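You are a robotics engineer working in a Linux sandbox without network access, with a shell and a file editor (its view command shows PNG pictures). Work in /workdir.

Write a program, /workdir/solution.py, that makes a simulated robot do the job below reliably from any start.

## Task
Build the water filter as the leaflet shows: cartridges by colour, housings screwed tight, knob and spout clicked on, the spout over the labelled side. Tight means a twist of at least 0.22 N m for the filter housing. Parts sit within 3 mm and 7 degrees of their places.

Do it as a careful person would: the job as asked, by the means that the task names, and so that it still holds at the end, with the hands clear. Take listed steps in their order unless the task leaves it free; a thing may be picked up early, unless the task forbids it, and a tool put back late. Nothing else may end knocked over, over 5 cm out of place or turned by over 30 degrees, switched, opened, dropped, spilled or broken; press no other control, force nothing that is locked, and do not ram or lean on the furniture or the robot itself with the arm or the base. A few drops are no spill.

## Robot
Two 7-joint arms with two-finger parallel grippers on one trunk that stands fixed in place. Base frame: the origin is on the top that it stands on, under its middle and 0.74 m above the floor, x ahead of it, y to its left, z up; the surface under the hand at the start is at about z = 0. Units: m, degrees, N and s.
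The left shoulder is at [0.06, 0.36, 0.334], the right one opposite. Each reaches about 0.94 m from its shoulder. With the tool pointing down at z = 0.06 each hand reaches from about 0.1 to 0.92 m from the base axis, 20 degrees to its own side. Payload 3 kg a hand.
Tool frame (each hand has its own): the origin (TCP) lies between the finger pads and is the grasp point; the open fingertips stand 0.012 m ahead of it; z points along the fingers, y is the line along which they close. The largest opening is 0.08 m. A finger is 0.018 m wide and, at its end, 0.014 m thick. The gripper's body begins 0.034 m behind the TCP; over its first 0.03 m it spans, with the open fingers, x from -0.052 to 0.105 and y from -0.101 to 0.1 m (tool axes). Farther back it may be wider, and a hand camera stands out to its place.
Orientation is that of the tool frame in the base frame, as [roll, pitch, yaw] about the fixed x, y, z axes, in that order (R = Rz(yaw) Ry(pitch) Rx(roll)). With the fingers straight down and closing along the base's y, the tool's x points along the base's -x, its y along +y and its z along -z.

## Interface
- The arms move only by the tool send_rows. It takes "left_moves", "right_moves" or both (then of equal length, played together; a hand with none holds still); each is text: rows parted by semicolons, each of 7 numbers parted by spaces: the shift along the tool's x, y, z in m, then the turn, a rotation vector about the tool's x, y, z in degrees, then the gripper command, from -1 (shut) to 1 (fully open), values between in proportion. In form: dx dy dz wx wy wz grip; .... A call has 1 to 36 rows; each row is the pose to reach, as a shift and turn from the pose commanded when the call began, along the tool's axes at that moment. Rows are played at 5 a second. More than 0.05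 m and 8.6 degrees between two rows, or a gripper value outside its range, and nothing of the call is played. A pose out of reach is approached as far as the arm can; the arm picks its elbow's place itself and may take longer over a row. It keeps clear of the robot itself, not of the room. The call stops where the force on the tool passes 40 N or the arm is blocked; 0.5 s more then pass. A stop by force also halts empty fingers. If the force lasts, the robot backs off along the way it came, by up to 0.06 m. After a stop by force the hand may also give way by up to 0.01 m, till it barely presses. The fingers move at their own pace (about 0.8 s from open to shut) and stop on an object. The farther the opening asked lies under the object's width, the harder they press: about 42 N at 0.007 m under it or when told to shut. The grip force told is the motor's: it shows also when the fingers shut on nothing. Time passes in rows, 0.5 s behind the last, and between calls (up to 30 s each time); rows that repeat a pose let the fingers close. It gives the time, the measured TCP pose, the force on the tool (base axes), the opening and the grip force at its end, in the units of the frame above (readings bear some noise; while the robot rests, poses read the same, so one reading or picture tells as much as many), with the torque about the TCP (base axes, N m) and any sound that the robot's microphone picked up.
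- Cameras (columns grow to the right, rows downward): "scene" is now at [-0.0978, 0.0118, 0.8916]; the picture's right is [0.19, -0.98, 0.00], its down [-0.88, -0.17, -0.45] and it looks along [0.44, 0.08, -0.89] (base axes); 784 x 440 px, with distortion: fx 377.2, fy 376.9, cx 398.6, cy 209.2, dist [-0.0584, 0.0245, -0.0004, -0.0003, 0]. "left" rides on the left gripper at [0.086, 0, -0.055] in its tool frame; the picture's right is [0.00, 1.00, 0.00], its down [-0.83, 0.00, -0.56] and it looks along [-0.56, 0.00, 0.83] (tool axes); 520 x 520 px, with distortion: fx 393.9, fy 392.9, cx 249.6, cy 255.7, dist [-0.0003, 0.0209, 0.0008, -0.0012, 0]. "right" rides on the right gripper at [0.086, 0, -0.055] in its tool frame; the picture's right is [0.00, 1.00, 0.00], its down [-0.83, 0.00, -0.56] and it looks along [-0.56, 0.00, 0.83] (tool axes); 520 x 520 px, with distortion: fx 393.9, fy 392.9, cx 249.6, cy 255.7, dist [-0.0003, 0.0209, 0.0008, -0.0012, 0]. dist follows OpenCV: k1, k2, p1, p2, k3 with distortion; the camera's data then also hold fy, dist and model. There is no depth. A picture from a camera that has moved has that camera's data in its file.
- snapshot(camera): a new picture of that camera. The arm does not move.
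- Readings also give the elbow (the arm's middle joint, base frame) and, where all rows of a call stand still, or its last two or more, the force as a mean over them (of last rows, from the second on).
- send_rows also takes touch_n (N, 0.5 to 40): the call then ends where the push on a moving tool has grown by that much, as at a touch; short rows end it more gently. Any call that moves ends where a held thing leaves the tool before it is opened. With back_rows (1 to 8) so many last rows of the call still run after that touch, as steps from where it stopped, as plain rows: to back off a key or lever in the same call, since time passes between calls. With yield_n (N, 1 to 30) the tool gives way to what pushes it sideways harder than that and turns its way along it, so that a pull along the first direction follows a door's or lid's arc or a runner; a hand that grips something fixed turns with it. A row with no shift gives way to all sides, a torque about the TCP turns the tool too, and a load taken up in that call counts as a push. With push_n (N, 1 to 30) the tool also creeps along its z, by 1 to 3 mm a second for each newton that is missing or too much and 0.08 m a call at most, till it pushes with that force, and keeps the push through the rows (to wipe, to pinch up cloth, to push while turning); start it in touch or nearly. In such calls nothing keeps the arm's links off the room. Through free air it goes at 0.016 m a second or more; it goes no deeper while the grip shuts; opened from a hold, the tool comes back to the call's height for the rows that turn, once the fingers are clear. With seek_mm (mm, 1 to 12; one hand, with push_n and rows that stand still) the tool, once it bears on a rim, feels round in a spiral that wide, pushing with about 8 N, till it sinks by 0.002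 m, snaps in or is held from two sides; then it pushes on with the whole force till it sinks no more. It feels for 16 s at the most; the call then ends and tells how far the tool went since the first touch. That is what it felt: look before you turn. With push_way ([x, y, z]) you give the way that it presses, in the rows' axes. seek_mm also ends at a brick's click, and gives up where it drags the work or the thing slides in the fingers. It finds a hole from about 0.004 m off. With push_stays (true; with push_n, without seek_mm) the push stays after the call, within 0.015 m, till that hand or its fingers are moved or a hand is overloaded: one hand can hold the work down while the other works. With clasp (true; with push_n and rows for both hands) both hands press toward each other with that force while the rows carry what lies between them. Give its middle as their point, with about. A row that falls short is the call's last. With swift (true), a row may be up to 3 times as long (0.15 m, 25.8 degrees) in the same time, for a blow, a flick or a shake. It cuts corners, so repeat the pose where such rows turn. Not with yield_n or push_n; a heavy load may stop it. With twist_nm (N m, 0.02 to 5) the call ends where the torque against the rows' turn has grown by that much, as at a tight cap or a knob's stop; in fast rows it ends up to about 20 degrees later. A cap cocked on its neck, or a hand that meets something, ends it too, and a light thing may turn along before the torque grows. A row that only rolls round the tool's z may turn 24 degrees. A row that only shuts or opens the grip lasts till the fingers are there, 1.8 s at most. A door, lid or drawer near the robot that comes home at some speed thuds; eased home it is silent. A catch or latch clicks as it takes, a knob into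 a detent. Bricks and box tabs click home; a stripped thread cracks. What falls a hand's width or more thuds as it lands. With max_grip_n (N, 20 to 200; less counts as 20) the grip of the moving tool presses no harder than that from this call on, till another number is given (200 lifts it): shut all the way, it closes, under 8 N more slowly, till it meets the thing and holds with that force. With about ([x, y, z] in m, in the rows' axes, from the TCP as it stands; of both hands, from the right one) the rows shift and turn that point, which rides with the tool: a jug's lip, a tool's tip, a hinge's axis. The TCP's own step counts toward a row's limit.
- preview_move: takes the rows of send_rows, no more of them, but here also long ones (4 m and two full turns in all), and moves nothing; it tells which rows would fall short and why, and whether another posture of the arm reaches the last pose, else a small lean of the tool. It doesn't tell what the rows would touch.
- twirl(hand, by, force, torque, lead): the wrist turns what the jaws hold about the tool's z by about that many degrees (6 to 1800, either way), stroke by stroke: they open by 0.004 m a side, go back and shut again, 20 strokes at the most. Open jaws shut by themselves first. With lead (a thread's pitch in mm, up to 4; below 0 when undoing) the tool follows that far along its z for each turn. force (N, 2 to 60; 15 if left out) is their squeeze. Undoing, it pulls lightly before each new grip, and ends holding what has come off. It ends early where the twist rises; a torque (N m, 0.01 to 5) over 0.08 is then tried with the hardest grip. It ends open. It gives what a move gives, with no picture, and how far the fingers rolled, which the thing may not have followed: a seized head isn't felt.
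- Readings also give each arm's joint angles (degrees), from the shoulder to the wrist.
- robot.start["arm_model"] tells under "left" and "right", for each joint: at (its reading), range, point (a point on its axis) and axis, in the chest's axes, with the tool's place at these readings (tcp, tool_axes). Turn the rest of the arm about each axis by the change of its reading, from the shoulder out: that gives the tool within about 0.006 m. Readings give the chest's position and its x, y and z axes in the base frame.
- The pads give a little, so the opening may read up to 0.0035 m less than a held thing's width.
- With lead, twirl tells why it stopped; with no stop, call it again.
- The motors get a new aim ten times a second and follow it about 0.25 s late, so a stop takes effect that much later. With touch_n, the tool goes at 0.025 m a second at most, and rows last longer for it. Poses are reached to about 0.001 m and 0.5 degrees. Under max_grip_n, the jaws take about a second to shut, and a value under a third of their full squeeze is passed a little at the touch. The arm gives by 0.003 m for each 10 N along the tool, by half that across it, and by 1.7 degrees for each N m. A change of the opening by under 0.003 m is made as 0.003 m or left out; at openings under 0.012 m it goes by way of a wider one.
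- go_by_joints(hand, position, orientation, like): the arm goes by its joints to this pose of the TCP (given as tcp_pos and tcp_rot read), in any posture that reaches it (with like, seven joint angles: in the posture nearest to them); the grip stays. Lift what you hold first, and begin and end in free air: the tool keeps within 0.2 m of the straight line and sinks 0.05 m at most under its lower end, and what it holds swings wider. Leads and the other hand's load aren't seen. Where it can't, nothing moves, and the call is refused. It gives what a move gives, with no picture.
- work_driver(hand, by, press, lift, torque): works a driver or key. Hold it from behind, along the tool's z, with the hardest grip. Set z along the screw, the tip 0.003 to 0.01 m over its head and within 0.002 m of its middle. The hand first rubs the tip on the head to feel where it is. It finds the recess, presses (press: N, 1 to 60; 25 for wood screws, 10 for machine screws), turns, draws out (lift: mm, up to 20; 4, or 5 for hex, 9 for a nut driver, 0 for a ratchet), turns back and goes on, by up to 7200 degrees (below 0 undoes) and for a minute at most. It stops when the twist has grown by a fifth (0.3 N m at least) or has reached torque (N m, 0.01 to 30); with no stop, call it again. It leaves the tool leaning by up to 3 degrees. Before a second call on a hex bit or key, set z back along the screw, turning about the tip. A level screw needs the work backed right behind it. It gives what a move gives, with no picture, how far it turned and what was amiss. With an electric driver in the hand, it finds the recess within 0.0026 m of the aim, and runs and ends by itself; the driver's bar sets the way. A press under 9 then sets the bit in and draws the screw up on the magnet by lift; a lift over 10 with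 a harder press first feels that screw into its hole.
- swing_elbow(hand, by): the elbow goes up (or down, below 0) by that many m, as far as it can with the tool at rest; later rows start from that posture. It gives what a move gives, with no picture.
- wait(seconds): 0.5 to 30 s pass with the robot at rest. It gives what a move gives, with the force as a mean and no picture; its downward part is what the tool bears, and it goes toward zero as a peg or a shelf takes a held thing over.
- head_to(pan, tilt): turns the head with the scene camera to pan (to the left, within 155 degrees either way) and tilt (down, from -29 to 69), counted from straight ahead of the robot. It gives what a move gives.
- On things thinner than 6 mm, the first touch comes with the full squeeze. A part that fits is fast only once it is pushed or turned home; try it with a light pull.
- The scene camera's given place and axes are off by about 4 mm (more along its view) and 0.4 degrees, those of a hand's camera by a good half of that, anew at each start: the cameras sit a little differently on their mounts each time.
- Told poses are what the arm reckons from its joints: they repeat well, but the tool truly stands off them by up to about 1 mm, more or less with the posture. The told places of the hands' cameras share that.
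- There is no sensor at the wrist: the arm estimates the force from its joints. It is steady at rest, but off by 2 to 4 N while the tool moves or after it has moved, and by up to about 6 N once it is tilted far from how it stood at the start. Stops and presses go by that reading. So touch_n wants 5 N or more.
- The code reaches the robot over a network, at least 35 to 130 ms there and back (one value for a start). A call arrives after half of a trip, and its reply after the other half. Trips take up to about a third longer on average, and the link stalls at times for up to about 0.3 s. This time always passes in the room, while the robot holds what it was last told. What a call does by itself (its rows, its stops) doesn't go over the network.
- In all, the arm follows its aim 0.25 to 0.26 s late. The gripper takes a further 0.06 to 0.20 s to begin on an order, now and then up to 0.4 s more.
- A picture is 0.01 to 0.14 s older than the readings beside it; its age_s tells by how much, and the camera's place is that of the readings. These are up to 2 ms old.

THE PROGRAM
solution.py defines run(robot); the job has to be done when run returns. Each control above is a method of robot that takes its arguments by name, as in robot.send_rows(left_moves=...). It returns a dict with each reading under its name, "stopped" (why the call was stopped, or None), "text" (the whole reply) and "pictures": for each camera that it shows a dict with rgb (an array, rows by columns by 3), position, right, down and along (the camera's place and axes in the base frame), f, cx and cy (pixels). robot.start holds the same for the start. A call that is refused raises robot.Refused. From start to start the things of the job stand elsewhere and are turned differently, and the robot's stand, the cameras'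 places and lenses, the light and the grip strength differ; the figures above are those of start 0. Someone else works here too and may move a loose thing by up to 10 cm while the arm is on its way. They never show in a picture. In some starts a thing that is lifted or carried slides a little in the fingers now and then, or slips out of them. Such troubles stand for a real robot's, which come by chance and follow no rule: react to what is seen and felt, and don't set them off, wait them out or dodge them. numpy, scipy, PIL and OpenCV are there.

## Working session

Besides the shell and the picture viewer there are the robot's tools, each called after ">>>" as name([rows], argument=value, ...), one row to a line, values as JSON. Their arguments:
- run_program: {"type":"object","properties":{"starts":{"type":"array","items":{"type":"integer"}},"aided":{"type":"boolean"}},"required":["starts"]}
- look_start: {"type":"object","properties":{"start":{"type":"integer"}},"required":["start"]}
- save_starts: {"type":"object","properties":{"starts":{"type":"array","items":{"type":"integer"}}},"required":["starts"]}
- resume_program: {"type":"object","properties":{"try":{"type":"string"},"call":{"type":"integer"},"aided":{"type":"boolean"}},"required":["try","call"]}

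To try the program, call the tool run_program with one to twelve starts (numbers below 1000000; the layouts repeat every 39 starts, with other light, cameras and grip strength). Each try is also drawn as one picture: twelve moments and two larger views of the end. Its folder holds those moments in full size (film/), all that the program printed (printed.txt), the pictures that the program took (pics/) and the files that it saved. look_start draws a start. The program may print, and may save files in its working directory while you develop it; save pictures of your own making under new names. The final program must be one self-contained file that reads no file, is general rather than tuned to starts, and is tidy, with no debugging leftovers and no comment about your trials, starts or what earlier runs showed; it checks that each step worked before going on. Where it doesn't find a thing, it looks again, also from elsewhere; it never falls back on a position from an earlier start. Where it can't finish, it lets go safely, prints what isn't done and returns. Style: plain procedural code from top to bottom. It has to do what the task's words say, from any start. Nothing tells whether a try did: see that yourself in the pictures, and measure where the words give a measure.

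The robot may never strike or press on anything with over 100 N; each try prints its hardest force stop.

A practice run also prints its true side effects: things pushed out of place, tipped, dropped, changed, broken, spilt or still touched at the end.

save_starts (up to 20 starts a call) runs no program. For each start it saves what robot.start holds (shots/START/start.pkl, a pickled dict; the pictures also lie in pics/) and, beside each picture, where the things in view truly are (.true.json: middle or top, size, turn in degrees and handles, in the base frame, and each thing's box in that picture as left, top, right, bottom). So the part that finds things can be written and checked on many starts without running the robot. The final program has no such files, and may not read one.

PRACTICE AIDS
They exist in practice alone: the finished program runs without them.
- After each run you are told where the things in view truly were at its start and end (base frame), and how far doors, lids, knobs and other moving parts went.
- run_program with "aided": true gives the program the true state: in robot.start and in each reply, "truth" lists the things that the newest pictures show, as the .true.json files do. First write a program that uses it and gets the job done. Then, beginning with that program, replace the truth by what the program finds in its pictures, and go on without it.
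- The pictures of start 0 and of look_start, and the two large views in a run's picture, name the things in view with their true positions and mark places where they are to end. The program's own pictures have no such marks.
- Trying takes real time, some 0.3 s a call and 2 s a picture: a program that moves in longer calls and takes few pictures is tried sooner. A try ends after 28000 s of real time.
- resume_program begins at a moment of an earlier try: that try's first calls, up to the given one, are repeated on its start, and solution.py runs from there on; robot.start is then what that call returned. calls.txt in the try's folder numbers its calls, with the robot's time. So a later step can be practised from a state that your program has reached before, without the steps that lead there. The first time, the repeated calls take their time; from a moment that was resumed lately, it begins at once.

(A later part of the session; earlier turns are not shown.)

View /workdir/dev/o.png

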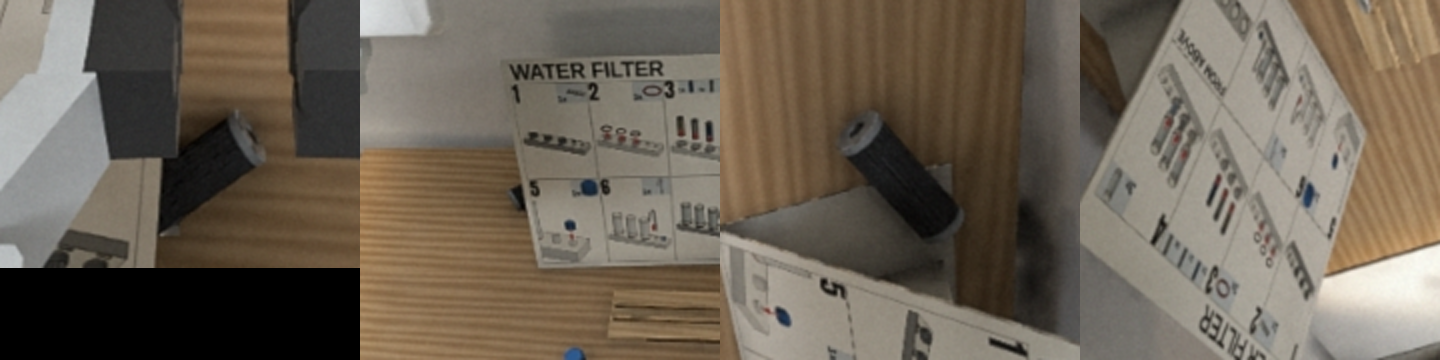

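```bash
cd /workdir && wc -l src/*.py solution.py && cmp solution.py dev/final_v3.py && echo same && cat src/p8.py
```

```text
   232 src/p1.py
   110 src/p2.py
   111 src/p3.py
   193 src/p4.py
   344 src/p5.py
   454 src/p6.py
   128 src/p7.py
   594 src/p8.py
  2136 solution.py
  4302 total
same

# ---------------------------------------------------------------------------------- handling

THREAD, PITCH = 0.009, 0.003
TIGHT = 0.32
HOPS = [(0.0025, 0), (-0.0025, 0), (0.005, 0), (-0.005, 0), (0, 0.002), (0, -0.002)]
WIDTHS = {'ring': (0.003, 0.008), 'cartridge': (0.032, 0.04), 'housing': (0.048, 0.06),
          'knob': (0.022, 0.03), 'spout': (0.006, 0.02)}


def go_to(site):
    hand = site['hand']
    travel(OTHER[hand], site['other'])
    travel(hand, site['above'])
    state['ceiling'][hand] = tool_pose(hand)[Z, 3]


def let_go():
    load, state['load'] = state['load'], None
    set_fingers(load['hand'], load['opening'])


def rise(hand):
    """Go straight up to where the hand came down from; a load that is caught is left behind."""
    load = state['load']
    if tool_pose(hand)[Z, 3] < state['ceiling'][hand] - 0.005:
        if slide(hand, at_height(tool_pose(hand), state['ceiling'][hand]), 0.1):
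            if load and load['hand'] == hand:
                let_go()
                lose(load['name'])
            raise Trouble('the hand met something on its way up')
    state['ceiling'][hand] = 0


def come_down(hand, goal, height, tip=np.zeros(3)):
    """Go sideways till over the goal, then straight down to this height over it."""
    reach(hand, at_height(goal, tool_pose(hand)[Z, 3]), tip=tip)
    if tool_pose(hand)[Z, 3] > goal[Z, 3] + height + 0.003:
        reach(hand, shift(z=height) @ goal, 0.08, tip=tip)


def approach(site):
    """Bring the fingers down to a thing, measuring it from above and from close by.

    Tells whether they got there; they do not if the thing lies otherwise than the site supposes.
    """
    hand, name = site['hand'], site['name']
    thing, shape, views = things[name], SKINS[kind_of(name)], []
    go_to(site)
    for spread in (0.005,) if in_holder(name) else (0.005, 0.002):
        views = views[:name in state['lost']] + [take_picture(hand)]
        if in_holder(name) and thing['on']:
            locate(views, thing['on'], 0.004)
        locate(views, name, spread)
        if length(apply(thing['pose'], shape) - apply(site['pose'], shape)).max() > 0.014 - 1.4 * spread:
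            rise(hand)
            return False
        goal = thing['pose'] @ site['grip']
        come_down(hand, goal, 0.05)
    slide(hand, shift(z=0.003) @ goal, 0.025, touch_n=8)
    note('down', hand, goal, name)
    if tool_pose(hand)[Z, 3] > goal[Z, 3] + 0.006:
        lose(name)
        balk(hand, f'the fingers did not get down to the {name}')
    lower_to_touch(hand, goal, 8)
    return True


def shove(site):
    """Push a thing along with the shut fingers, and look where it went."""
    hand, aside = site['hand'], site['aside']
    set_fingers(hand, 0, max_grip_n=20)
    if approach(site):
        slide(hand, shift(*aside) @ tool_pose(hand), 0.025, touch_n=10)
        note('peek', hand, site['name'])
        slide(hand, shift(*-0.004 * aside / length(aside)) @ tool_pose(hand), 0.025)
        lose(site['name'])
        recover()


def pick(site):
    """Take a thing and lift it."""
    hand, name = site['hand'], site['name']
    thing, kind = things[name], kind_of(name)
    set_fingers(hand, OPENING[kind])
    if not approach(site):
        return
    set_fingers(hand, 0, max_grip_n=20 if kind == 'ring' else 200)
    gap = reading(hand, 'finger_gap')
    note('grip', hand, name)
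    if not WIDTHS[kind][0] < gap < WIDTHS[kind][1]:
        set_fingers(hand, OPENING[kind])
        lose(name)
        raise Trouble(f'the fingers missed the {name}')
    state['load'] = {'hand': hand, 'name': name, 'gap': gap, 'hold': site['hold'], 'tries': 0,
                     'opening': 0.012 if kind == 'ring' else OPENING[kind]}
    thing['on'] = None
    if in_holder(name):
        plug = thing['pose'] @ shift(z=0.01)
        upright = plug @ turn(Y, -SPOUT_LEAN - 0.5) @ inverse(plug) @ tool_pose(hand)
        slide(hand, upright, 0.015)
        slide(hand, shift(z=0.03) @ upright, 0.03)
    elif site['aside'].any():
        slide(hand, shift(*site['aside'][:2], 0.006) @ tool_pose(hand), 0.04)
    rise(hand)


def measure_load(view):
    """See how the thing sits in the fingers; tell whether it was made out."""
    load = state['load']
    name, tool = load['name'], tool_pose(load['hand'])
    kind = kind_of(name)
    pose, pivot, hiding = tool @ load['hold'], tool @ shift(z=0.005), solids_of(all_but(name))
    if kind == 'spout' and not from_top(load['hold']):
        return True
    if kind == 'spout':
        fits = [fit([view], 'collar', pivot @ turn(Y, angle) @ inverse(pivot) @ pose, pivot,
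                    [0, 0.0005, 0, 0.5, 0.7, 0], hiding) for angle in (0, *np.arange(-19, 20, 2))]
    else:
        fits = [fit([view], kind, pose, pivot, [0.002 * more, 0.0005, 0.002 * more,
                                                4 if kind == 'ring' else 0.5, 2 * more, 0.5], hiding)
                for more in (1, 3)]
    pose, _, share = max(fits, key=lambda found: found[2] + 0.08 * (found is fits[0]))
    note('hold', name, pose, share, fits)
    if share > 0.33:
        load['hold'], things[name]['pose'] = inverse(tool) @ pose, pose
    return share > 0.33


def tool_goal(site, pose):
    """Where the tool has to go to give the load this pose, as it now sits in the fingers."""
    return pose @ site['grip'] @ site['hold'] @ inverse(state['load']['hold'])


def bring(site, place):
    """Carry the load over its place on the base, measuring both; gives the tool's goal."""
    hand, load = site['hand'], state['load']
    go_to(site)
    for spread in (0.005, 0.002):
        view = take_picture(hand)
        if not measure_load(view):
            raise Trouble(f'the {load["name"]} has turned in the fingers')
        locate([view], 'base', spread)
        goal = tool_goal(site, things['base']['pose'] @ place)
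        come_down(hand, goal, 0.032, load['hold'][:3, 3])
    return goal


def press(hand, force, rows, **options):
    play(hand, [np.zeros(6)] * rows, push_n=force, push_way=(-tool_pose(hand)[Z, :3]).tolist(), **options)


def settle(hand, goal):
    """Lower the load into its seat.

    If it lands on a rim it feels round for the seat. The spout would turn in the fingers if it were
    dragged, so it hops to places beside the first one instead.
    """
    name, aim = state['load']['name'], goal
    for attempt in range(len(HOPS) + 1 if name == 'spout' else 3):
        if attempt and name == 'spout':
            aim = goal @ shift(*HOPS[attempt - 1])
            slide(hand, shift(z=0.004) @ tool_pose(hand), 0.02)
            slide(hand, at_height(aim, tool_pose(hand)[Z, 3]), 0.02)
        elif attempt:
            press(hand, 8, 4, seek_mm=3 * attempt)
            note('seek', hand, 0)
            aim = at_height(tool_pose(hand), goal[Z, 3])
        if (attempt and name != 'spout') or not slide(hand, shift(z=0.004) @ aim, 0.02, touch_n=7):
            slide(hand, shift(z=-0.008) @ aim, 0.01, touch_n=7)
        high = tool_pose(hand)[Z, 3] - goal[Z, 3]
        note('touch', hand, high)
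        if high < 0.004:
            break
    if not -0.0065 < high < 0.004:
        raise Trouble(f'the {name} does not go into its seat')


def put_down(site):
    """Set the load down on the table, or the spout into a holder, to take it in another way."""
    hand, name, holder = site['hand'], site['name'], site.get('holder')
    go_to(site)
    measured = measure_load(take_picture(hand))
    goal = tool_goal(site, site['pose'])
    come_down(hand, goal, 0.015 if measured and not holder else 0.03, state['load']['hold'][:3, 3])
    if holder:
        settle(hand, goal)
    else:
        lower_to_touch(hand, shift(z=-0.006) @ goal, 5)
    note('peek', hand, name)
    let_go()
    things[name].update(pose=site['pose'] @ turn(Y, SPOUT_LEAN * bool(holder)),
                        on='board' if holder == 'board' else None)
    state['lost'].pop(name, None)
    rise(hand)
    note('peek', hand, name)
    if not measured or tilt_of(site['pose']) > 5:
        lose(name)
        survey()


def pass_over(site):
    """Let the other hand take the spout by its top."""
    giver, taker, load = site['hand'], OTHER[site['hand']], state['load']
    go_to(site)
    set_fingers(taker, WIDE)
    travel(taker, site['taking'])
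    before, tool = tool_pose(taker), tool_pose(giver)
    pose, _, share = fit([take_picture(taker)], 'spout', tool @ load['hold'], tool,
                         [0.002, 0.0005, 0.001, 3, 4, 0.5], [])
    note('hold', 'spout', pose, share, [(pose, 0, share)] * 2)
    if share < 0.3:
        raise Trouble('the spout has turned in the fingers')
    goal = pose @ inverse(SPOUT_TOP)
    reach(taker, goal @ shift(z=-0.05))
    if not slide(taker, goal, 0.025, touch_n=8):
        set_fingers(taker, 0, max_grip_n=200)
    gap = reading(taker, 'finger_gap')
    note('grip', taker, 'spout')
    if not WIDTHS['spout'][0] < gap < WIDTHS['spout'][1]:
        set_fingers(taker, WIDE)
        slide(taker, before, 0.05)
        raise Trouble('the other hand missed the spout')
    let_go()
    state['load'] = dict(load, hand=taker, gap=gap, hold=SPOUT_TOP, tries=0)
    check_load(taker)
    slide(giver, tool @ shift(z=-0.08), 0.05)


def click(hand):
    """Push the load home till it snaps."""
    for force in (22, 27, 30, 30):
        press(hand, force, 6)
        note('push', hand, force / 1000)
        if heard('snap', 'click'):
            return
    slide(hand, shift(z=-0.002) @ tool_pose(hand), 0.005)
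    note('push', hand, 0)
    if not heard('snap', 'click'):
        raise Trouble(f'the {state["load"]["name"]} does not click home')


def mark_fitted(name, place):
    things[name].update(pose=things['base']['pose'] @ place, on='base')
    state['lost'].pop(name, None)
    state['load'] = None


def fit_part(site, place):
    """Fit the load at its place on the base."""
    hand, name, load = site['hand'], site['name'], state['load']
    kind = kind_of(name)
    goal = bring(site, place)
    note('over', hand, name, place)
    state['sounds'].clear()
    if kind == 'ring':
        if lower_to_touch(hand, shift(z=0.018) @ goal) > 0.003:
            balk(hand, f'the {name} does not get down to its neck')
    else:
        settle(hand, shift(z={'cartridge': 0, 'housing': THREAD}.get(kind, 0.002)) @ goal)
    if kind in ('knob', 'spout'):
        click(hand)
    mark_fitted(name, place)
    if kind in ('knob', 'spout'):
        press(hand, 2, 5)
    set_fingers(hand, load['opening'])
    rise(hand)
    note('fitted', hand, name, place)


def put_aside(place):
    """Put the load down, if that can be done upright and where it can be taken on to its place."""
    load = state['load']
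    ways = [(place, True), (place, False)][::1 if load['tries'] < 5 else -1] + [(None, False)]
    site = first_site(resting_site(load['hand'], load['name'], load['hold'], *way) for way in ways)
    if site is NO_SITE:
        raise Trouble(f'there is no room to put the {load["name"]} down')
    (pass_over if 'taking' in site else put_down)(site)


def take(names, place):
    """Pick one of these things up: with the usual margins, with narrower ones, or after a shove."""
    for daring, plan, act in ((False, picking_site, pick), (True, picking_site, pick),
                              (True, shoving_site, shove)):
        state['daring'] = daring
        site = plan(names, place)
        if site is not NO_SITE:
            return act(site)
    for name in names:
        lose(name)
    raise Trouble('no hand can take the part' if names else 'the part is not to be seen')


def install(names, place):
    """Get one of these things to a place on the base, by way of the table if need be; tell which."""
    for _ in range(14):
        load = state['load']
        if load:
            load['tries'] += 1
            site = NO_SITE
            if load['tries'] < 3:
                site = fitting_site(load['hand'], load['name'], place, load['hold'])
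            if site is NO_SITE:
                load['tries'] = max(load['tries'], 3)
                put_aside(place)
            else:
                fit_part(site, place)
            continue
        known = [name for name in names if name in things]
        for name in known:
            there = length((things[name]['pose'] - things['base']['pose'] @ place)[:2, 3]) < 0.02
            if there and (things[name]['on'] == 'base' or kind_of(name) == 'ring'):
                mark_fitted(name, place)
                return name
        loose = [name for name in known if things[name]['on'] != 'base']
        take(loose, place)
    raise Trouble('the part could not be brought to its place')


def high_side(view, name):
    """The direction in which a ring rides up on its neck, or None if it lies flat in its seat."""
    seat, hiding = things[name]['pose'], solids_of(all_but(name))
    flat = fit([view], 'ring', seat, seat, [0.001, 0.001, 0, 0, 0, 0], hiding)[2]
    fits = [fit([view], 'ring', shift(z=0.015) @ seat, seat, [0.004, 0.004, 0, 0, 0, 0], hiding)]
    for way, off in itertools.product(range(0, 360, 45), (0.001, 0.01)):
        low_side = seat @ turn(Z, way) @ shift(-0.026 - off)
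        fits.append(fit([view], 'ring', low_side @ turn(Y, -17) @ shift(0.026), low_side,
                        [0.002, 0.001, 0, 2.5, 3, 0], hiding))
    pose, _, share = max(fits, key=lambda found: found[2])
    note('seat', name, pose, share, flat)
    if max(flat, share) < 0.5:
        lose(name)
        raise Trouble(f'the {name} is not on its neck')
    if flat < min(share, 0.8):
        wall = apply(inverse(seat) @ pose, circles((0.026, 0)))
        high = wall[np.argmin(length(wall[:, :2]) - 0.3 * wall[:, Z])]
        return np.degrees(np.arctan2(high[Y], high[X]))


def seat_ring(name):
    """See that a ring lies flat round its neck; if not, centre it and press its high side down."""
    over = shift(z=FINGERTIP + 0.005) @ turn(X, 180)
    site = cheapest(best_site(hand, name, things[name]['pose'], over, on_base=True) for hand in HANDS)
    for _ in range(5):
        if site is NO_SITE:
            break
        go_to(site)
        view = take_picture(site['hand'])
        locate([view], 'base', 0.002)
        way = high_side(view, name)
        if way is None:
            return
        across = things[name]['pose'] @ turn(Z, way)
        site = cheapest(best_site(hand, name, across, over, turns=np.array([75, 90, 105, 255, 270, 285]),
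                                  on_base=True) for hand in HANDS)
        if site is not NO_SITE:
            smooth_ring(site)
    raise Trouble(f'the {name} does not lie in its seat')


def smooth_ring(site):
    """Close the fingers round a ring, then run one of them down the neck on its high side."""
    hand, name = site['hand'], site['name']
    before = things[name]['pose']
    set_fingers(hand, 0.08)
    go_to(site)
    locate([take_picture(hand)], 'base', 0.002)
    across = things[name]['pose'] @ inverse(before) @ site['pose']
    come_down(hand, across @ site['grip'], 0.03)
    lower_to_touch(hand, across @ shift(z=-0.0035) @ site['grip'])
    note('push', hand, 0)
    set_fingers(hand, 0.055, max_grip_n=20)
    note('push', hand, 0)
    set_fingers(hand, 0.062)
    for inward, height in ((0, 0.022), (0.01, 0.022), (0.009, 0.012), (0.006, 0.012)):
        slide(hand, across @ shift(-inward, 0, height) @ site['grip'], 0.025, touch_n=15)
        note('push', hand, height)
    lower_to_touch(hand, across @ shift(-0.006) @ site['grip'], 10)
    note('push', hand, 0)
    rise(hand)


def twist(hand, axis, degrees, step, lead=0.0, **options):
    """Turn the tool about an upright axis, clockwise from above; tell how far it went."""
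    start = tool_pose(hand)
    up, point = start[Z, :3], (inverse(start) @ axis)[:3, 3]
    angles = np.linspace(0, degrees, int(np.ceil(abs(degrees) / step)) + 1)[1:37]
    point = point - up * (point @ up)
    motions = [np.r_[-up * lead * angle / 360, -up * angle] for angle in angles]
    play(hand, motions, about=point.tolist(), **options)
    done = -as_motion(tool_pose(hand) @ inverse(start))[5]
    return (done + 40 * np.sign(degrees)) % (360 * np.sign(degrees)) - 40 * np.sign(degrees)


def release(hand, opening):
    """Open the fingers; gives the force and the torque that they bore.

    The estimates are off after each move but steady at rest, so that their drop is a true measure.
    """
    before = np.array([reading(hand, 'ft_force'), reading(hand, 'moment')])
    set_fingers(hand, opening)
    return before - [reading(hand, 'ft_force'), reading(hand, 'moment')]


def screw(name):
    """Screw a housing down until it is tight; the grip is so light that it slips before harm is done."""
    site = screwing_site(name)
    if site['cost'] == np.inf:
        raise Trouble(f'no hand can turn the {name}')
    hand, housing = site['hand'], things[name]
    set_fingers(hand, OPENING['housing'])
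    go_to(site)
    locate([take_picture(hand)], 'base', 0.004)
    housing.setdefault('turned', 0)
    step = 24 if site['hold'][Z, Z] < -0.99 else 8
    span = min(site['back'] + site['ahead'], 315, 36 * step)
    axis, first = housing['pose'], min(site['back'], span)

    def grip_pose(angle):
        height = max(THREAD - PITCH * housing['turned'] / 360, 0)
        return axis @ shift(z=height) @ turn(Z, angle) @ site['grip']

    come_down(hand, grip_pose(0), 0.03)
    if slide(hand, grip_pose(0), 0.025, touch_n=8):
        balk(hand, f'the fingers did not get down to the {name}')
    stroke = first
    for _ in range(25):
        twist(hand, axis, -stroke, step)
        reach(hand, grip_pose(first), within=0.001)
        set_fingers(hand, 0, max_grip_n=25)
        if not WIDTHS['housing'][0] < reading(hand, 'finger_gap') < WIDTHS['housing'][1]:
            set_fingers(hand, OPENING['housing'])
            lose(name)
            raise Trouble(f'the {name} is not on its neck')
        stroke, left = 0, 360 * THREAD / PITCH - housing['turned']
        if left > 55:
            stroke += twist(hand, axis, min(span, left - 45), step, PITCH, twist_nm=0.7)
        down = left - stroke <= 55 and span - stroke > 10
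        if down:
            stroke += twist(hand, axis, min(span - stroke, 72), 2, PITCH, twist_nm=0.4)
            note('twist', hand, name, stroke, state['reply']['stopped'])
            stroke += twist(hand, axis, 4, 1)
        housing['turned'] += stroke
        note('twist', hand, name, stroke, 'more' if down else '')
        force, torque = release(hand, OPENING['housing'])
        note('borne', hand, down, force.round(1), torque.round(2))
        if down and torque[Z] > TIGHT:
            print(f'The {name} is tight: it bore {torque[Z]:.2f} N m after {housing["turned"]:.0f} degrees.')
            return rise(hand)
        axis = shift(*0.00008 * force[:2]) @ axis
    raise Trouble(f'the {name} does not get tight')


def aim_spout():
    """See that the fitted spout points over the labelled side; swivel it there if it does not."""
    for _ in range(4):
        site = cheapest(best_site(hand, 'spout', things['spout']['pose'], SPOUT_TOP, on_base=True)
                        for hand in HANDS)
        if site is NO_SITE:
            break
        hand = site['hand']
        set_fingers(hand, OPENING['spout'])
        go_to(site)
        view = take_picture(hand)
        locate([view], 'base', 0.002)
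        seat = things['spout']['pose']
        pose, _, share = fit([view], 'spout', seat, seat, [0.0003, 0.0003, 0, 0, 0, 7],
                             solids_of(all_but('spout')))
        note('fit', 'spout', [(pose, 0, share)])
        if share < 0.25:
            balk(hand, 'the spout cannot be made out in its socket')
        off = as_motion(inverse(seat) @ pose)[5]
        if abs(off) < 4:
            return
        grip = seat @ turn(Z, off) @ site['grip']
        come_down(hand, grip, 0.05)
        if lower_to_touch(hand, grip, 8) > 0.006:
            balk(hand, 'the fingers did not get down to the spout')
        set_fingers(hand, 0, max_grip_n=200)
        twist(hand, seat, off, 2, twist_nm=0.5)
        press(hand, 22, 6)
        note('push', hand, 0)
        press(hand, 2, 5)
        set_fingers(hand, OPENING['spout'])
        rise(hand)
    raise Trouble('the spout does not point over the labelled side')


# ---------------------------------------------------------------------------------- the job

def recover():
    for hand in HANDS:
        if state['grip'][hand] == -1 and not (state['load'] and state['load']['hand'] == hand):
            set_fingers(hand, min(reading(hand, 'finger_gap') + 0.014, 0.08))
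        rise(hand)
    survey()


def persist(step, *arguments):
    """Try a step until it works, looking afresh after each trouble; tell whether it did."""
    for attempt in range(7):
        state['whim'], state['daring'] = 0.15 * min(attempt, 3), attempt > 2
        try:
            if attempt:
                recover()
            step(*arguments)
            return True
        except (Trouble, state['robot'].Refused) as trouble:
            print(f'Trouble: {trouble}')
    return False


def prepare():
    for hand in HANDS:
        if tool_pose(hand)[Z, 3] < 0.42:
            slide(hand, at_height(tool_pose(hand), 0.43))
    call('head_to', pan=0, tilt=63)
    survey()
    state['colours'] = read_labels([view for hand in HANDS for view in calibrate(hand)])
    note('colours', state['colours'])
    survey()
    state['begun'] = True


def do_ring(neck):
    seat_ring(install(['ring 1', 'ring 2', 'ring 3'], shift(NECKS[neck], 0, 0.037)))


def do_cartridge():
    """Fit one more cartridge, after a new look at the bare rings if something has fallen."""
    necks = {f'{colour} cartridge': neck for neck, colour in enumerate(state['colours'])}
    places = {name: shift(NECKS[neck], 0, 0.037) for name, neck in necks.items()
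              if name not in riders('base')}
    if state['shaken'] and (not state['load'] or state['load']['name'] not in places):
        for name in places:
            do_ring(necks[name])
        state['shaken'] = False
    if state['load']:
        install([state['load']['name']], places[state['load']['name']])
    elif places:
        within_reach = (name for name in places
                        if name in things and picking_site([name], places[name]) is not NO_SITE)
        name = next(within_reach, list(places)[0])
        install([name], places[name])


def do_housing(neck):
    screw(install(['housing 1', 'housing 2', 'housing 3'], shift(NECKS[neck], 0, 0.042)))


def do_spout():
    install(['spout'], shift(SOCKET, 0, 0.042) @ turn(Z, -90))
    aim_spout()


def withdraw():
    if state['load']:
        put_aside(None)
    for hand in sorted(HANDS, key=lambda hand: tool_pose(hand)[Z, 3]):
        travel(hand, PARKED)


STEPS = [('find the parts', prepare),
         *[(f'ring {neck + 1}', do_ring, neck) for neck in range(3)],
         *[(f'cartridge {count + 1}', do_cartridge) for count in range(3)],
         *[(f'tight housing {neck + 1}', do_housing, neck) for neck in range(3)],
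         ('knob', install, ['knob'], shift(STEM, 0, 0.045)),
         ('spout', do_spout)]


def run(robot):
    things.clear()
    state.update(
        robot=robot,
        reply=robot.start,                      # the latest readings
        sounds=[],                              # what was heard since a part came over its place
        grip=dict.fromkeys(HANDS, 1.0),         # each hand's gripper command
        ceiling=dict.fromkeys(HANDS, 0),        # the height from which each hand came down
        load=None,                              # what is held, by which hand and how
        balked=[],                              # the hands and tool poses at which moves failed
        lost={},                                # the last places of parts that fell or were moved
        wood={},                                # the table's colour in each camera
        mount={},                               # the correction of each hand camera's place
        table=(1, -1, 1),                       # the table's far, right and left edges
        begun=False,                            # whether the first look round is over
        shaken=False,                           # whether something fell since the rings were checked
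        whim=0,                                 # how far a repeated attempt strays from the best plan
        daring=False,                           # whether to plan with narrower margins
        random=np.random.default_rng(0))
    steps = list(STEPS)
    while steps and persist(*steps[0][1:]):
        steps.pop(0)
    persist(withdraw)
    print('Not done: ' + ', '.join(step[0] for step in steps) if steps else 'The filter is built.')
```

```bash
cd /workdir && cat src/p6.py
```

```text
# ---------------------------------------------------------------------------------- planning
# A hold is a thing's pose in the tool's frame, a grip the tool's pose in the thing's frame.

SPOUT_TOP = turn(Y, 180) @ shift(-0.003, 0, -0.138)


def grasp(kind, lean, depth):
    """The hold of a thing taken this far under its top, which leans toward the camera."""
    return turn(Y, -lean) @ turn(X, 180) @ shift(z=depth - SIZE[kind][1])


def long_holds(kind, depth):
    """The holds of a cartridge or a housing: from the top first, then ever more from the side."""
    foot = SIZE[kind][1] - 0.012
    ways = [(0, depth), (25, 0.012), (-25, 0.012), (45, 0.012), (-45, 0.01), (-60, 0.012), (75, 0.012),
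            (90, 0.012), (90, 0.03), (90, 0.05), (-90, 0.06), (90, 0.085), (-90, 0.1), (-105, foot),
            (120, foot), (135, foot)]
    return [grasp(kind, *way) for way in ways]


def spout_holds():
    """The holds of the spout: from the top, then across its tube as it lies, ever more leaning."""
    straight = shift(z=np.array([0.031, 0.06, 0.09, 0.12]))
    along = [*straight, *ARCH @ turn(Y, np.arange(30, 181, 30)) @ shift(-0.035)]
    ways = [*itertools.product((0, 30, -25, 55, -50), along, (0, 180), (90, -90)),
            *itertools.product((0, 30, -25), straight[:3], (0, 180), (60, -60, 120, -120))]
    return [SPOUT_TOP] + [
        turn(Y, -lean) @ turn(Z, flip) @ shift(z=0.0158 * np.cos(np.radians(abs(lean) - 35)) - 0.0065)
        @ turn(Y, 90) @ turn(Z, side) @ inverse(frame) for lean, frame, flip, side in ways]


HOLDS = {
    'ring': [shift(0, side * 0.026, FINGERTIP) @ turn(X, 180) for side in (1, -1)],
    'cartridge': long_holds('cartridge', 0.015),
    'housing': long_holds('housing', 0.011),
    'knob': [grasp('knob', *way) for way in (
        (0, 0.003), (20, 0.003), (-20, 0.003), (35, 0.003), (-45, 0.007), (70, 0.008), (90, 0.01),
        (160, 0.016), (180, 0.017), (55, 0.005), (200, 0.017))],
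    'spout': spout_holds(),
}
OPENING = {'nothing': 0, 'ring': 0.014, 'cartridge': 0.053, 'housing': 0.071, 'knob': 0.042, 'spout': 0.028}
SKINS = {kind: skin(SOLIDS[kind], 0.016) for kind in HOLDS}
FINGER_SKINS = {kind: skin(fingers(opening), 0.01).clip(None, [1, 1, 0.009 if kind == 'spout' else 0.011])
                for kind, opening in OPENING.items()}
BODY_SKIN = skin(GRIPPER_BODY, 0.016)
SAFE_HEIGHT = 0.215
WIDE = 0.06
NO_SITE = {'cost': np.inf}


def cheapest(sites):
    return min(sites, key=lambda site: site['cost'], default=NO_SITE)


def first_site(sites):
    return next((site for site in sites if site['cost'] < np.inf), NO_SITE)


def from_top(hold):
    return hold[Z, Z] < -0.87


def riders(*names):
    return [name for name, thing in things.items() if thing['on'] in names]


def surroundings(*ignored):
    """The table, the wall, what stands beside the table, and the things."""
    far, right, left = state['table']
    room = [block((-1, 2), (-2, 2), (-1, -0.003)), block((far, 2), (-2, 2), (-1, 2)),
            block((0.1, 2), (-2, right - 0.03), (-1, 0.3)), block((0.1, 2), (left + 0.05, 2), (-1, 0.3))]
    return room + solids_of(all_but(*ignored))


def parked(hand, place):
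    """The posture in which an arm leaves most room to the other one, which works at this place."""
    away = place[:2] - [0.06, -0.36 * MIRROR[hand]]
    facing = np.degrees(np.arctan2(MIRROR[hand] * away[Y], away[X])).clip(-30, 80)
    return PARKED + (length(away) < 0.3) * (facing - PARKED[0]) * np.array([1, 0, -1, 0, 0, 0, 0])


def ball_gap(centres, radii, other_centres, other_radii):
    square = ((centres ** 2).sum(-1)[..., None] + (other_centres ** 2).sum(-1)[..., None, :]
              - 2 * centres @ np.swapaxes(other_centres, -1, -2))
    return (np.sqrt(abs(square)) - radii[:, None] - other_radii).min((-1, -2))


def arm_room(hand, posture, solids, other_posture, last_link=7):
    """The room that an arm has to spare from the solids and the robot; below zero is too little."""
    balls, other = arm_balls(hand, posture), arm_balls(OTHER[hand], other_posture)
    moving, outer, inner = BALL_LINK > 2, BALL_LINK > 4, BALL_LINK < 3
    counted = moving & (BALL_LINK <= last_link)
    to_other, to_itself = (0.02, -0.005) if state['daring'] else (0.035, 0.015)
    foot = 0.018 * (BALL_LINK[inner] == 0)
    return np.min([
        (distance(balls[:, counted], solids) - BALL_RADIUS[counted]).min(1) - 0.008,
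        (distance(balls[:, moving], STAND[:2]) - BALL_RADIUS[moving]).min(1) - 0.008,
        ball_gap(balls[:, moving], BALL_RADIUS[moving], other, BALL_RADIUS) - to_other,
        ball_gap(balls[:, outer], BALL_RADIUS[outer], balls[:, inner], BALL_RADIUS[inner] + foot) - to_itself,
        np.minimum(posture - LOWEST, HIGHEST - posture).min(1) * 0.01 - 0.02], 0)


def strain(hand, posture):
    """A cost that favours a high elbow, and joints far from their limits and near where they are."""
    margin = np.minimum(posture - LOWEST, HIGHEST - posture).clip(0)
    return ((0.4 / (margin + 2)).sum(1) + 0.001 * abs(posture[:, 2])
            + 0.0004 * abs(posture - joints(hand)).max(1) + 0.66 - links(hand, posture)[:, 4, Z, 3])


def distrust(hand, tools):
    """A cost for tool poses like those at which this hand's moves have failed."""
    cost = np.zeros(len(tools))
    for balked_hand, pose in state['balked']:
        alike = (tools[:, :3, :3] * pose[:3, :3]).sum((1, 2)) > 1 + 2 * np.cos(np.radians(25))
        cost += 1.5 * (balked_hand == hand) * alike * (length(tools[:, :2, 3] - pose[:2, 3]) < 0.03)
    return cost


def level_jaws(tools):
    """Whether the fingers close about level, and do not point up."""
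    return (abs(tools[:, Z, Y]) < 0.3) & (tools[:, Z, Z] < 0.1)


def gripper_room(kind, tools, path, solids, finger_solids):
    """The room that the open gripper has to spare along a path of shifts from each tool pose."""
    room = np.where(level_jaws(tools), 1.0, -1.0)
    for points, near, margin in ((FINGER_SKINS[kind], finger_solids, 0.002),
                                 (BODY_SKIN, solids, 0.005 if state['daring'] else 0.009)):
        for offset in path:
            if room.max() > 0:
                gaps = distance(apply(tools[room > 0], points) + offset, near + STAND, 0.04)
                room[room > 0] = np.minimum(room[room > 0], gaps.min(1) - margin)
    return room


def turning_room(hand, posture, index, way, tools, room, solids, other):
    """How many degrees the tool can go on from each posture through a circle of poses."""
    free, span = True, 0
    for step in range(1, 12):
        at = (index + way * step) % len(tools)
        posture, arrived = follow(hand, posture, tools[at])
        free = (free & arrived & (room[at] > 0) & (arm_room(hand, posture, solids, other, 6) > 0)
                & (np.minimum(posture - LOWEST, HIGHEST - posture)[:, 6] > 15))
        span = span + free * 360 / len(tools)
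    return span


def arm_site(hand, tools, room, solids, rises, enough, aside, screwing=False):
    """The best of these tool poses for an arm to come straight down to, move aside from, and go up.

    A site gives the posture to begin from, at one of the rises that are high enough, and for
    screwing the turn back and ahead.
    """
    other = parked(OTHER[hand], tools[:, :3, 3].mean(0))
    found = [postures(hand, tool) if spare > 0 else np.zeros((0, 7)) for tool, spare in zip(tools, room)]
    index, low = np.repeat(np.arange(len(tools)), [len(some) for some in found]), np.vstack(found)
    if not len(low):
        return NO_SITE
    whim = state['whim'] * (state['random'].random(len(tools)) + state['random'].random())
    cost = 0.002 / (abs(room) + 0.002) + abs(tools[:, Z, Y]) + distrust(hand, tools) + whim
    cost = cost[index] + strain(hand, low)
    best = np.argsort(cost)[:400]
    spare = arm_room(hand, low[best], solids, other, 6)
    order = np.argsort(cost[best] + 0.002 / spare.clip(1e-9))[:40]
    index, low, cost, spare = index[best[order]], low[best[order]], cost[best[order]], spare[order]
    back = ahead = 0 * cost
    if screwing:
        back, ahead = (turning_room(hand, low, index, way, tools, room, solids, other) for way in (1, -1))
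        cost += 100 / (back + ahead + 1e-9)

    def step(posture, offset):
        posture, arrived = follow(hand, posture, shift(*offset) @ tools[index])
        spare[:] = np.minimum(spare, arm_room(hand, posture, solids, other, 6)) * arrived
        return posture

    site, high, beside = NO_SITE, low, low
    for part in (0.25, 0.5, 0.75, 1) if aside.any() else ():
        beside = step(beside, part * aside)
    for offset, will_do in zip(rises[1:], enough[1:]):
        if spare.max() <= 0:
            break
        high = step(high, offset)
        if aside.any():
            beside = step(beside, offset + aside)
        free = will_do & (spare > 0) & (arm_room(hand, high, solids, other) > -0.005)
        total = (cost + 0.002 / (spare.clip(0) + 0.003) + 0.5 * strain(hand, high)
                 + 10 * (rises[-1] - offset)[Z] + np.where(free, 0, np.inf))
        best = total.argmin()
        if total[best] < min(site['cost'], 5):
            site = {'cost': total[best], 'hand': hand, 'tool': tools[index[best]], 'above': high[best],
                    'aside': aside, 'other': other, 'back': back[best], 'ahead': ahead[best]}
    return site


def about_thing(site, name, pose, hold):
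    if site is NO_SITE:
        return site
    return dict(site, name=name, pose=pose, hold=hold, grip=inverse(pose) @ site['tool'])


def best_site(hand, name, pose, hold, screwing=False, turns=np.arange(0, 360, 15), aside=np.zeros(3),
              on_base=False):
    """The best site for a hand to hold a thing at this pose, and to draw it aside before lifting."""
    kind = things[name]['kind']
    tools = pose @ turn(Z, turns if kind in SIZE else [0]) @ inverse(hold)
    if not level_jaws(tools).any():
        return NO_SITE
    shape, solids = apply(pose, SKINS[kind]), surroundings(name)
    rises = grid(0, 0, np.linspace(0, 0.1 if screwing else SAFE_HEIGHT - shape[:, Z].min(), 7))
    enough = rises[:, Z] > 0.07
    drawn = [part * aside + [0, 0, 0.006] for part in (0.5, 1) if aside.any()]
    way_out = np.vstack([rises[1:] + aside, *drawn])
    if not screwing:
        above = surroundings(name, 'base', *riders('base')) if on_base else solids
        if distance(shape + way_out[:, None], above, 0.01).min() < 0.003:
            return NO_SITE
        enough &= distance(shape + aside + rises[:, None], solids, 0.03).min(1) > 0.02
    path = [*rises[[0, 1, 2, 4, 6]], *(way_out if aside.any() else [])]
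    room = gripper_room(kind, tools, path, solids, surroundings(name, 'base') if on_base else solids)
    site = arm_site(hand, tools, room, solids, rises, enough, aside, screwing)
    return about_thing(site, name, pose, hold)


def fitting_site(hand, name, place, hold):
    """The site for fitting a thing; none if it hangs too slanted in the fingers."""
    if not (hold[Z, Z] < -0.3 if name == 'knob' else from_top(hold)):
        return NO_SITE
    return best_site(hand, name, things['base']['pose'] @ place, hold, on_base=True)


def can_take(name, pose, takers):
    """Whether one of these pairs of a hand and a hold can take the thing with ease at this pose."""
    return any(best_site(hand, name, pose, hold)['cost'] < 1.5 for hand, hold in takers)


def holder_site(hand, hold):
    """A site for standing the spout loosely in a holder from which a hand can take it again."""
    sites, holders = [], [name for name in HOLDERS if name in things and from_top(hold)]
    for holder, yaw in itertools.product(holders, range(0, 360, 15)):
        pose = things[holder]['pose'] @ HOLDERS[holder] @ turn(Z, yaw)
        site = best_site(hand, 'spout', pose, hold)
        if site['cost'] < 2 and can_take('spout', pose, [(one, SPOUT_TOP) for one in HANDS]):
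            sites.append(dict(site, holder=holder))
    return cheapest(sites)


def easiest_posture(hand, tools, solids, other_posture, margin=0.0):
    """The posture with the least strain that reaches one of these tool poses with room, and its cost."""
    found = np.vstack([postures(hand, tool) for tool in tools])
    if len(found):
        found = found[arm_room(hand, found, solids, other_posture) > margin]
    if not len(found):
        return None, np.inf
    cost = strain(hand, found)
    return found[cost.argmin()], cost.min()


def passing_site(hand, name, place, hold):
    """A site high over the table where the other hand can take the spout by its top from this one."""
    taker, sites, solids, top = OTHER[hand], [], surroundings(name), inverse(SPOUT_TOP)
    giving = placed(inverse(hold), GRIPPER_BODY + fingers(0.01))
    taking = apply(top, np.vstack([BODY_SKIN, skin(fingers(WIDE))]))
    if distance(taking, giving).min() < 0.025:
        return NO_SITE
    for flip in (0, 180):
        pose = shift(0.33, 0, 0.4) @ turn(X, -45 * MIRROR[hand]) @ turn(Z, flip) @ shift(z=-0.09)
        tool = pose @ inverse(hold)
        posture, cost = easiest_posture(hand, [tool], solids, PARKED)
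        if tool[Z, Z] < 0.1 and cost < np.inf:
            second, more = easiest_posture(taker, [pose @ top @ shift(z=-0.08)], solids, posture)
            more += min(fitting_site(taker, name, place, SPOUT_TOP)['cost'], 3)
            sites.append({'cost': cost + more, 'hand': hand, 'above': posture, 'other': PARKED,
                          'taking': second})
    return first_site([cheapest(sites)])


def resting_stances(kind, upright):
    """The ways to put a thing down; a knob may be let go slanted, and tips over by itself."""
    if kind == 'knob':
        tipping = shift(z=0.026) @ turn(Y, 22 if upright else 112) @ shift(z=-0.01)
        return np.array([np.eye(4)] * upright + list(turn(Z, np.arange(0, 360, 90)) @ tipping))
    if kind == 'spout':
        ways = [shift(z=0.009) @ turn(X, side) @ shift(z=-0.08) for side in (90, -90)] + [np.eye(4)]
        return turn(Z, np.arange(0, 360, 45))[:, None] @ ways
    return np.eye(4)[None] if upright else turn(Z, np.arange(0, 360, 90)) @ lying(kind)[0]


def resting_site(hand, name, hold, place, upright):
    """A site in free room on the table, upright only where a hand can take the thing on from there."""
    kind = things[name]['kind']
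    passed_on = kind == 'spout' and not from_top(hold) and place is not None
    if kind == 'spout' and upright:
        return passing_site(hand, name, place, hold) if passed_on else holder_site(hand, hold)
    table, grips = surroundings(*things), turn(Z, np.array([0, 180])) @ inverse(hold)
    stances = [stance for stance in resting_stances(kind, upright).reshape(-1, 4, 4)
               if gripper_room(kind, stance @ grips, [[0.4, 0, 0]], table, table).max() > 0]
    goes_on = stances and (upright or passed_on) and place is not None
    holds, onward = (HOLDS[kind][:2], fitting_site) if upright else (HOLDS[kind][1:9], passing_site)
    takers = [(one, way) for way in holds for one in HANDS
              if goes_on and onward(one, name, place, way) is not NO_SITE]
    far, right, left = state['table']
    spots = grid(np.arange(0.2, far - 0.12, 0.03), np.arange(right + 0.1, left - 0.1, 0.03), 0)
    solids = solids_of(all_but(name)) + STAND
    room = np.min([distance(spots + [0, 0, z], solids, 0.1 if upright else 0.2) for z in (0.02, 0.12)], 0)
    goal = (things['base']['pose'] @ (place if goes_on else np.eye(4)))[:3, 3]
    cost = (0.3 * length(spots - goal) + 0.3 * length(spots - middle_of(name)) - 3 * room
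            + abs(length(spots - [0.06, -0.36 * MIRROR[hand], 0]) - 0.45))
    cost[room < (0.055 if upright else 0.09)] = np.inf
    for _ in range(10):
        if cost.min() < np.inf:
            spot = spots[cost.argmin()]
            cost[length(spots - spot) < 0.08] = np.inf
            for stance in stances:
                site = best_site(hand, name, shift(*spot) @ stance, hold)
                settled = shift(*spot) if upright else shift(*spot) @ stance
                if site['cost'] < 2 and (not goes_on or can_take(name, settled, takers)):
                    return site
    return NO_SITE


def picking_site(names, place):
    """Choose one of the things, a hand and a hold: to fit it at once, or else to put it better."""
    for asides in (np.zeros((1, 3)), circles((0.035, 0), (0.07, 0), count=8)):
        picks, best = [], NO_SITE
        for name in sorted(names, key=lambda name: round(tilt_of(things[name]['pose']) / 90)):
            for hold, hand in itertools.product(HOLDS[things[name]['kind']], HANDS):
                if best['cost'] > 1.2 or best['hold'] is hold:
                    site = first_site(best_site(hand, name, things[name]['pose'], hold, aside=aside)
                                      for aside in asides)
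                    if site['cost'] < np.inf:
                        picks.append(site)
                        more = fitting_site(hand, name, place, hold)['cost'] + 3 * (1 + hold[Z, Z])
                        whole = dict(site, cost=site['cost'] + more, easy=site['cost'] < 1.6)
                        best = cheapest([best, whole])
            if best.get('easy'):
                return best
        for upright, site in itertools.product((True, False), sorted(picks, key=lambda site: site['cost'])):
            if upright or (best is NO_SITE and tilt_of(site['pose']) > 45):
                if resting_site(site['hand'], site['name'], site['hold'], place, upright)['cost'] < np.inf:
                    return site
        if best is not NO_SITE:
            return best
    return NO_SITE


def shoves(name):
    """Sites for pushing a thing with the shut fingers: a ring from inside, others from behind."""
    pose, kind, middle = things[name]['pose'], kind_of(name), middle_of(name)
    shape, solids, with_it = apply(pose, SKINS[kind]), surroundings(name), surroundings()
    around, rises = solids[1:] + STAND, grid(0, 0, np.linspace(0, 0.18, 7))
    leans = turn(Y, np.array([0, 20, -20, 40, 60]))[:, None] @ turn(X, 180)
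    attitudes = turn(Z, np.arange(0, 360, 15))[:, None, None] @ leans
    rolls = kind != 'ring' and tilt_of(pose) > 45
    axis = np.degrees(np.arctan2(pose[Y, Z], pose[X, Z]))
    for yaw in range(0, 360, 90 if rolls else 30):
        frame = shift(*middle) @ turn(Z, axis + yaw)
        way, lengthwise = frame[:3, X], rolls and yaw % 180 == 0
        behind = 0 if kind == 'ring' else ((middle - shape) @ way).max() + 0.019
        beside = np.array([0, -1, 1]) * (0.03 if rolls and not lengthwise else 0.007)
        starts = frame @ shift(-behind, beside, FINGERTIP + (0.4 * SIZE[kind][0] if lengthwise else 0))
        tools = (starts[:, None, None, None] @ attitudes).reshape(-1, 4, 4)
        room = gripper_room('nothing', tools, rises, with_it, with_it)
        for far in np.arange(0.03, 0.19, 0.03):
            aside = (far + 0.007) * way
            tools, room = tools[room > 0], room[room > 0]
            gaps = distance(shape + far * way + [0, 0, 0.003], around)
            if not len(tools) or gaps.min() < -0.002:
                break
            stretch = [aside - 0.015 * way, aside]
            room = np.minimum(room, gripper_room('nothing', tools, stretch, solids, solids))
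            ending = np.minimum(room, gripper_room('nothing', tools, rises + aside, solids, solids))
            site = cheapest(arm_site(hand, tools, ending, solids, rises, rises[:, Z] > 0.07, aside)
                            for hand in HANDS)
            if site is not NO_SITE:
                site.update(shoved=shift(*far * way) @ pose, room=gaps.mean())
                yield about_thing(site, name, pose, None)


def shoving_site(names, place):
    """A site for pushing one of the things to where a hand can take it, or at least to more room."""
    low = [name for name in names if kind_of(name) in SIZE and middle_of(name)[Z] < 0.05]
    sites = sorted((site for name in low for site in shoves(name)),
                   key=lambda site: 0.03 * site['cost'] + 0.1 * length(site['aside']) - site['room'])
    for site in sites[:12]:
        things[site['name']]['pose'] = site['shoved']
        taken = picking_site([site['name']], place) is not NO_SITE
        things[site['name']]['pose'] = site['pose']
        if taken:
            return site
    return first_site(sites)


def screwing_site(name):
    site = NO_SITE
    for hold in HOLDS['housing'][:3]:
        if site['cost'] > 1.8:
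            site = cheapest([site] + [best_site(hand, name, things[name]['pose'], hold, True, on_base=True)
                                      for hand in HANDS])
    return site


def route(hand, goal):
    """Postures between which the arm, with its load, can go straight to the goal."""
    load = state['load'] if state['load'] and state['load']['hand'] == hand else None
    solids = surroundings(*[load['name']] if load else [])
    start, other, random = joints(hand), joints(OTHER[hand]), state['random']

    def room(posture):
        spare = arm_room(hand, posture, solids, other)
        if load:
            shape = apply(tool_at(hand, posture) @ load['hold'], SKINS[things[load['name']]['kind']])
            inner = BALL_LINK < 5
            spare = np.min([
                spare, distance(shape, solids + STAND).min(1) - 0.015,
                ball_gap(arm_balls(hand, posture)[:, inner], BALL_RADIUS[inner], shape, 0.015),
                ball_gap(arm_balls(OTHER[hand], other), BALL_RADIUS, shape, 0.015)], 0)
        return spare

    def passable(first, second):
        steps = np.arange(int(abs(first - second).max() / 2) + 3)
        spare = room(np.linspace(first, second, len(steps)))
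        need = np.minimum(spare[0] + 0.001 * steps, spare[-1] + 0.001 * steps[::-1])
        return (spare > np.minimum(need - 0.004, 0.008)).all()

    def way_out(posture):
        trail = [posture]
        for _ in range(8):
            near = trail[-1] + random.normal(0, 5, (30, 7))
            trail.append(near[room(near).argmax()])
        return trail

    if passable(start, goal):
        return [goal]
    for _ in range(6):
        first, last = way_out(start), way_out(goal)
        middles = np.vstack([np.linspace(start, goal, 100), np.linspace(first[-1], last[-1], 100),
                             np.linspace(first[-1], OVERHEAD, 100), np.linspace(last[-1], OVERHEAD, 100)])
        middles += random.normal(0, 1, middles.shape) * random.uniform(3, 30, (len(middles), 1))
        nodes = np.vstack([start, goal, first[2::2], last[2::2], middles[room(middles) > 0.025]])
        tight = 0.06 - room(nodes).clip(0, 0.06)
        cost = length(nodes[:, None] - nodes) ** 1.2 * (1 + 10 * (tight[:, None] + tight)) + 60
        for _ in range(100):
            before = dijkstra(cost, indices=1, return_predecessors=True)[1]
            path = [0]
            while before[path[-1]] >= 0:
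                path.append(before[path[-1]])
            legs = zip(path, path[1:])
            blocked = next(((a, b) for a, b in legs if not passable(nodes[a], nodes[b])), None)
            if blocked:
                cost[blocked] = cost[blocked[::-1]] = np.inf
            elif path[-1] == 1:
                return nodes[path[1:]]
    raise Trouble('the arm has no free way')
```

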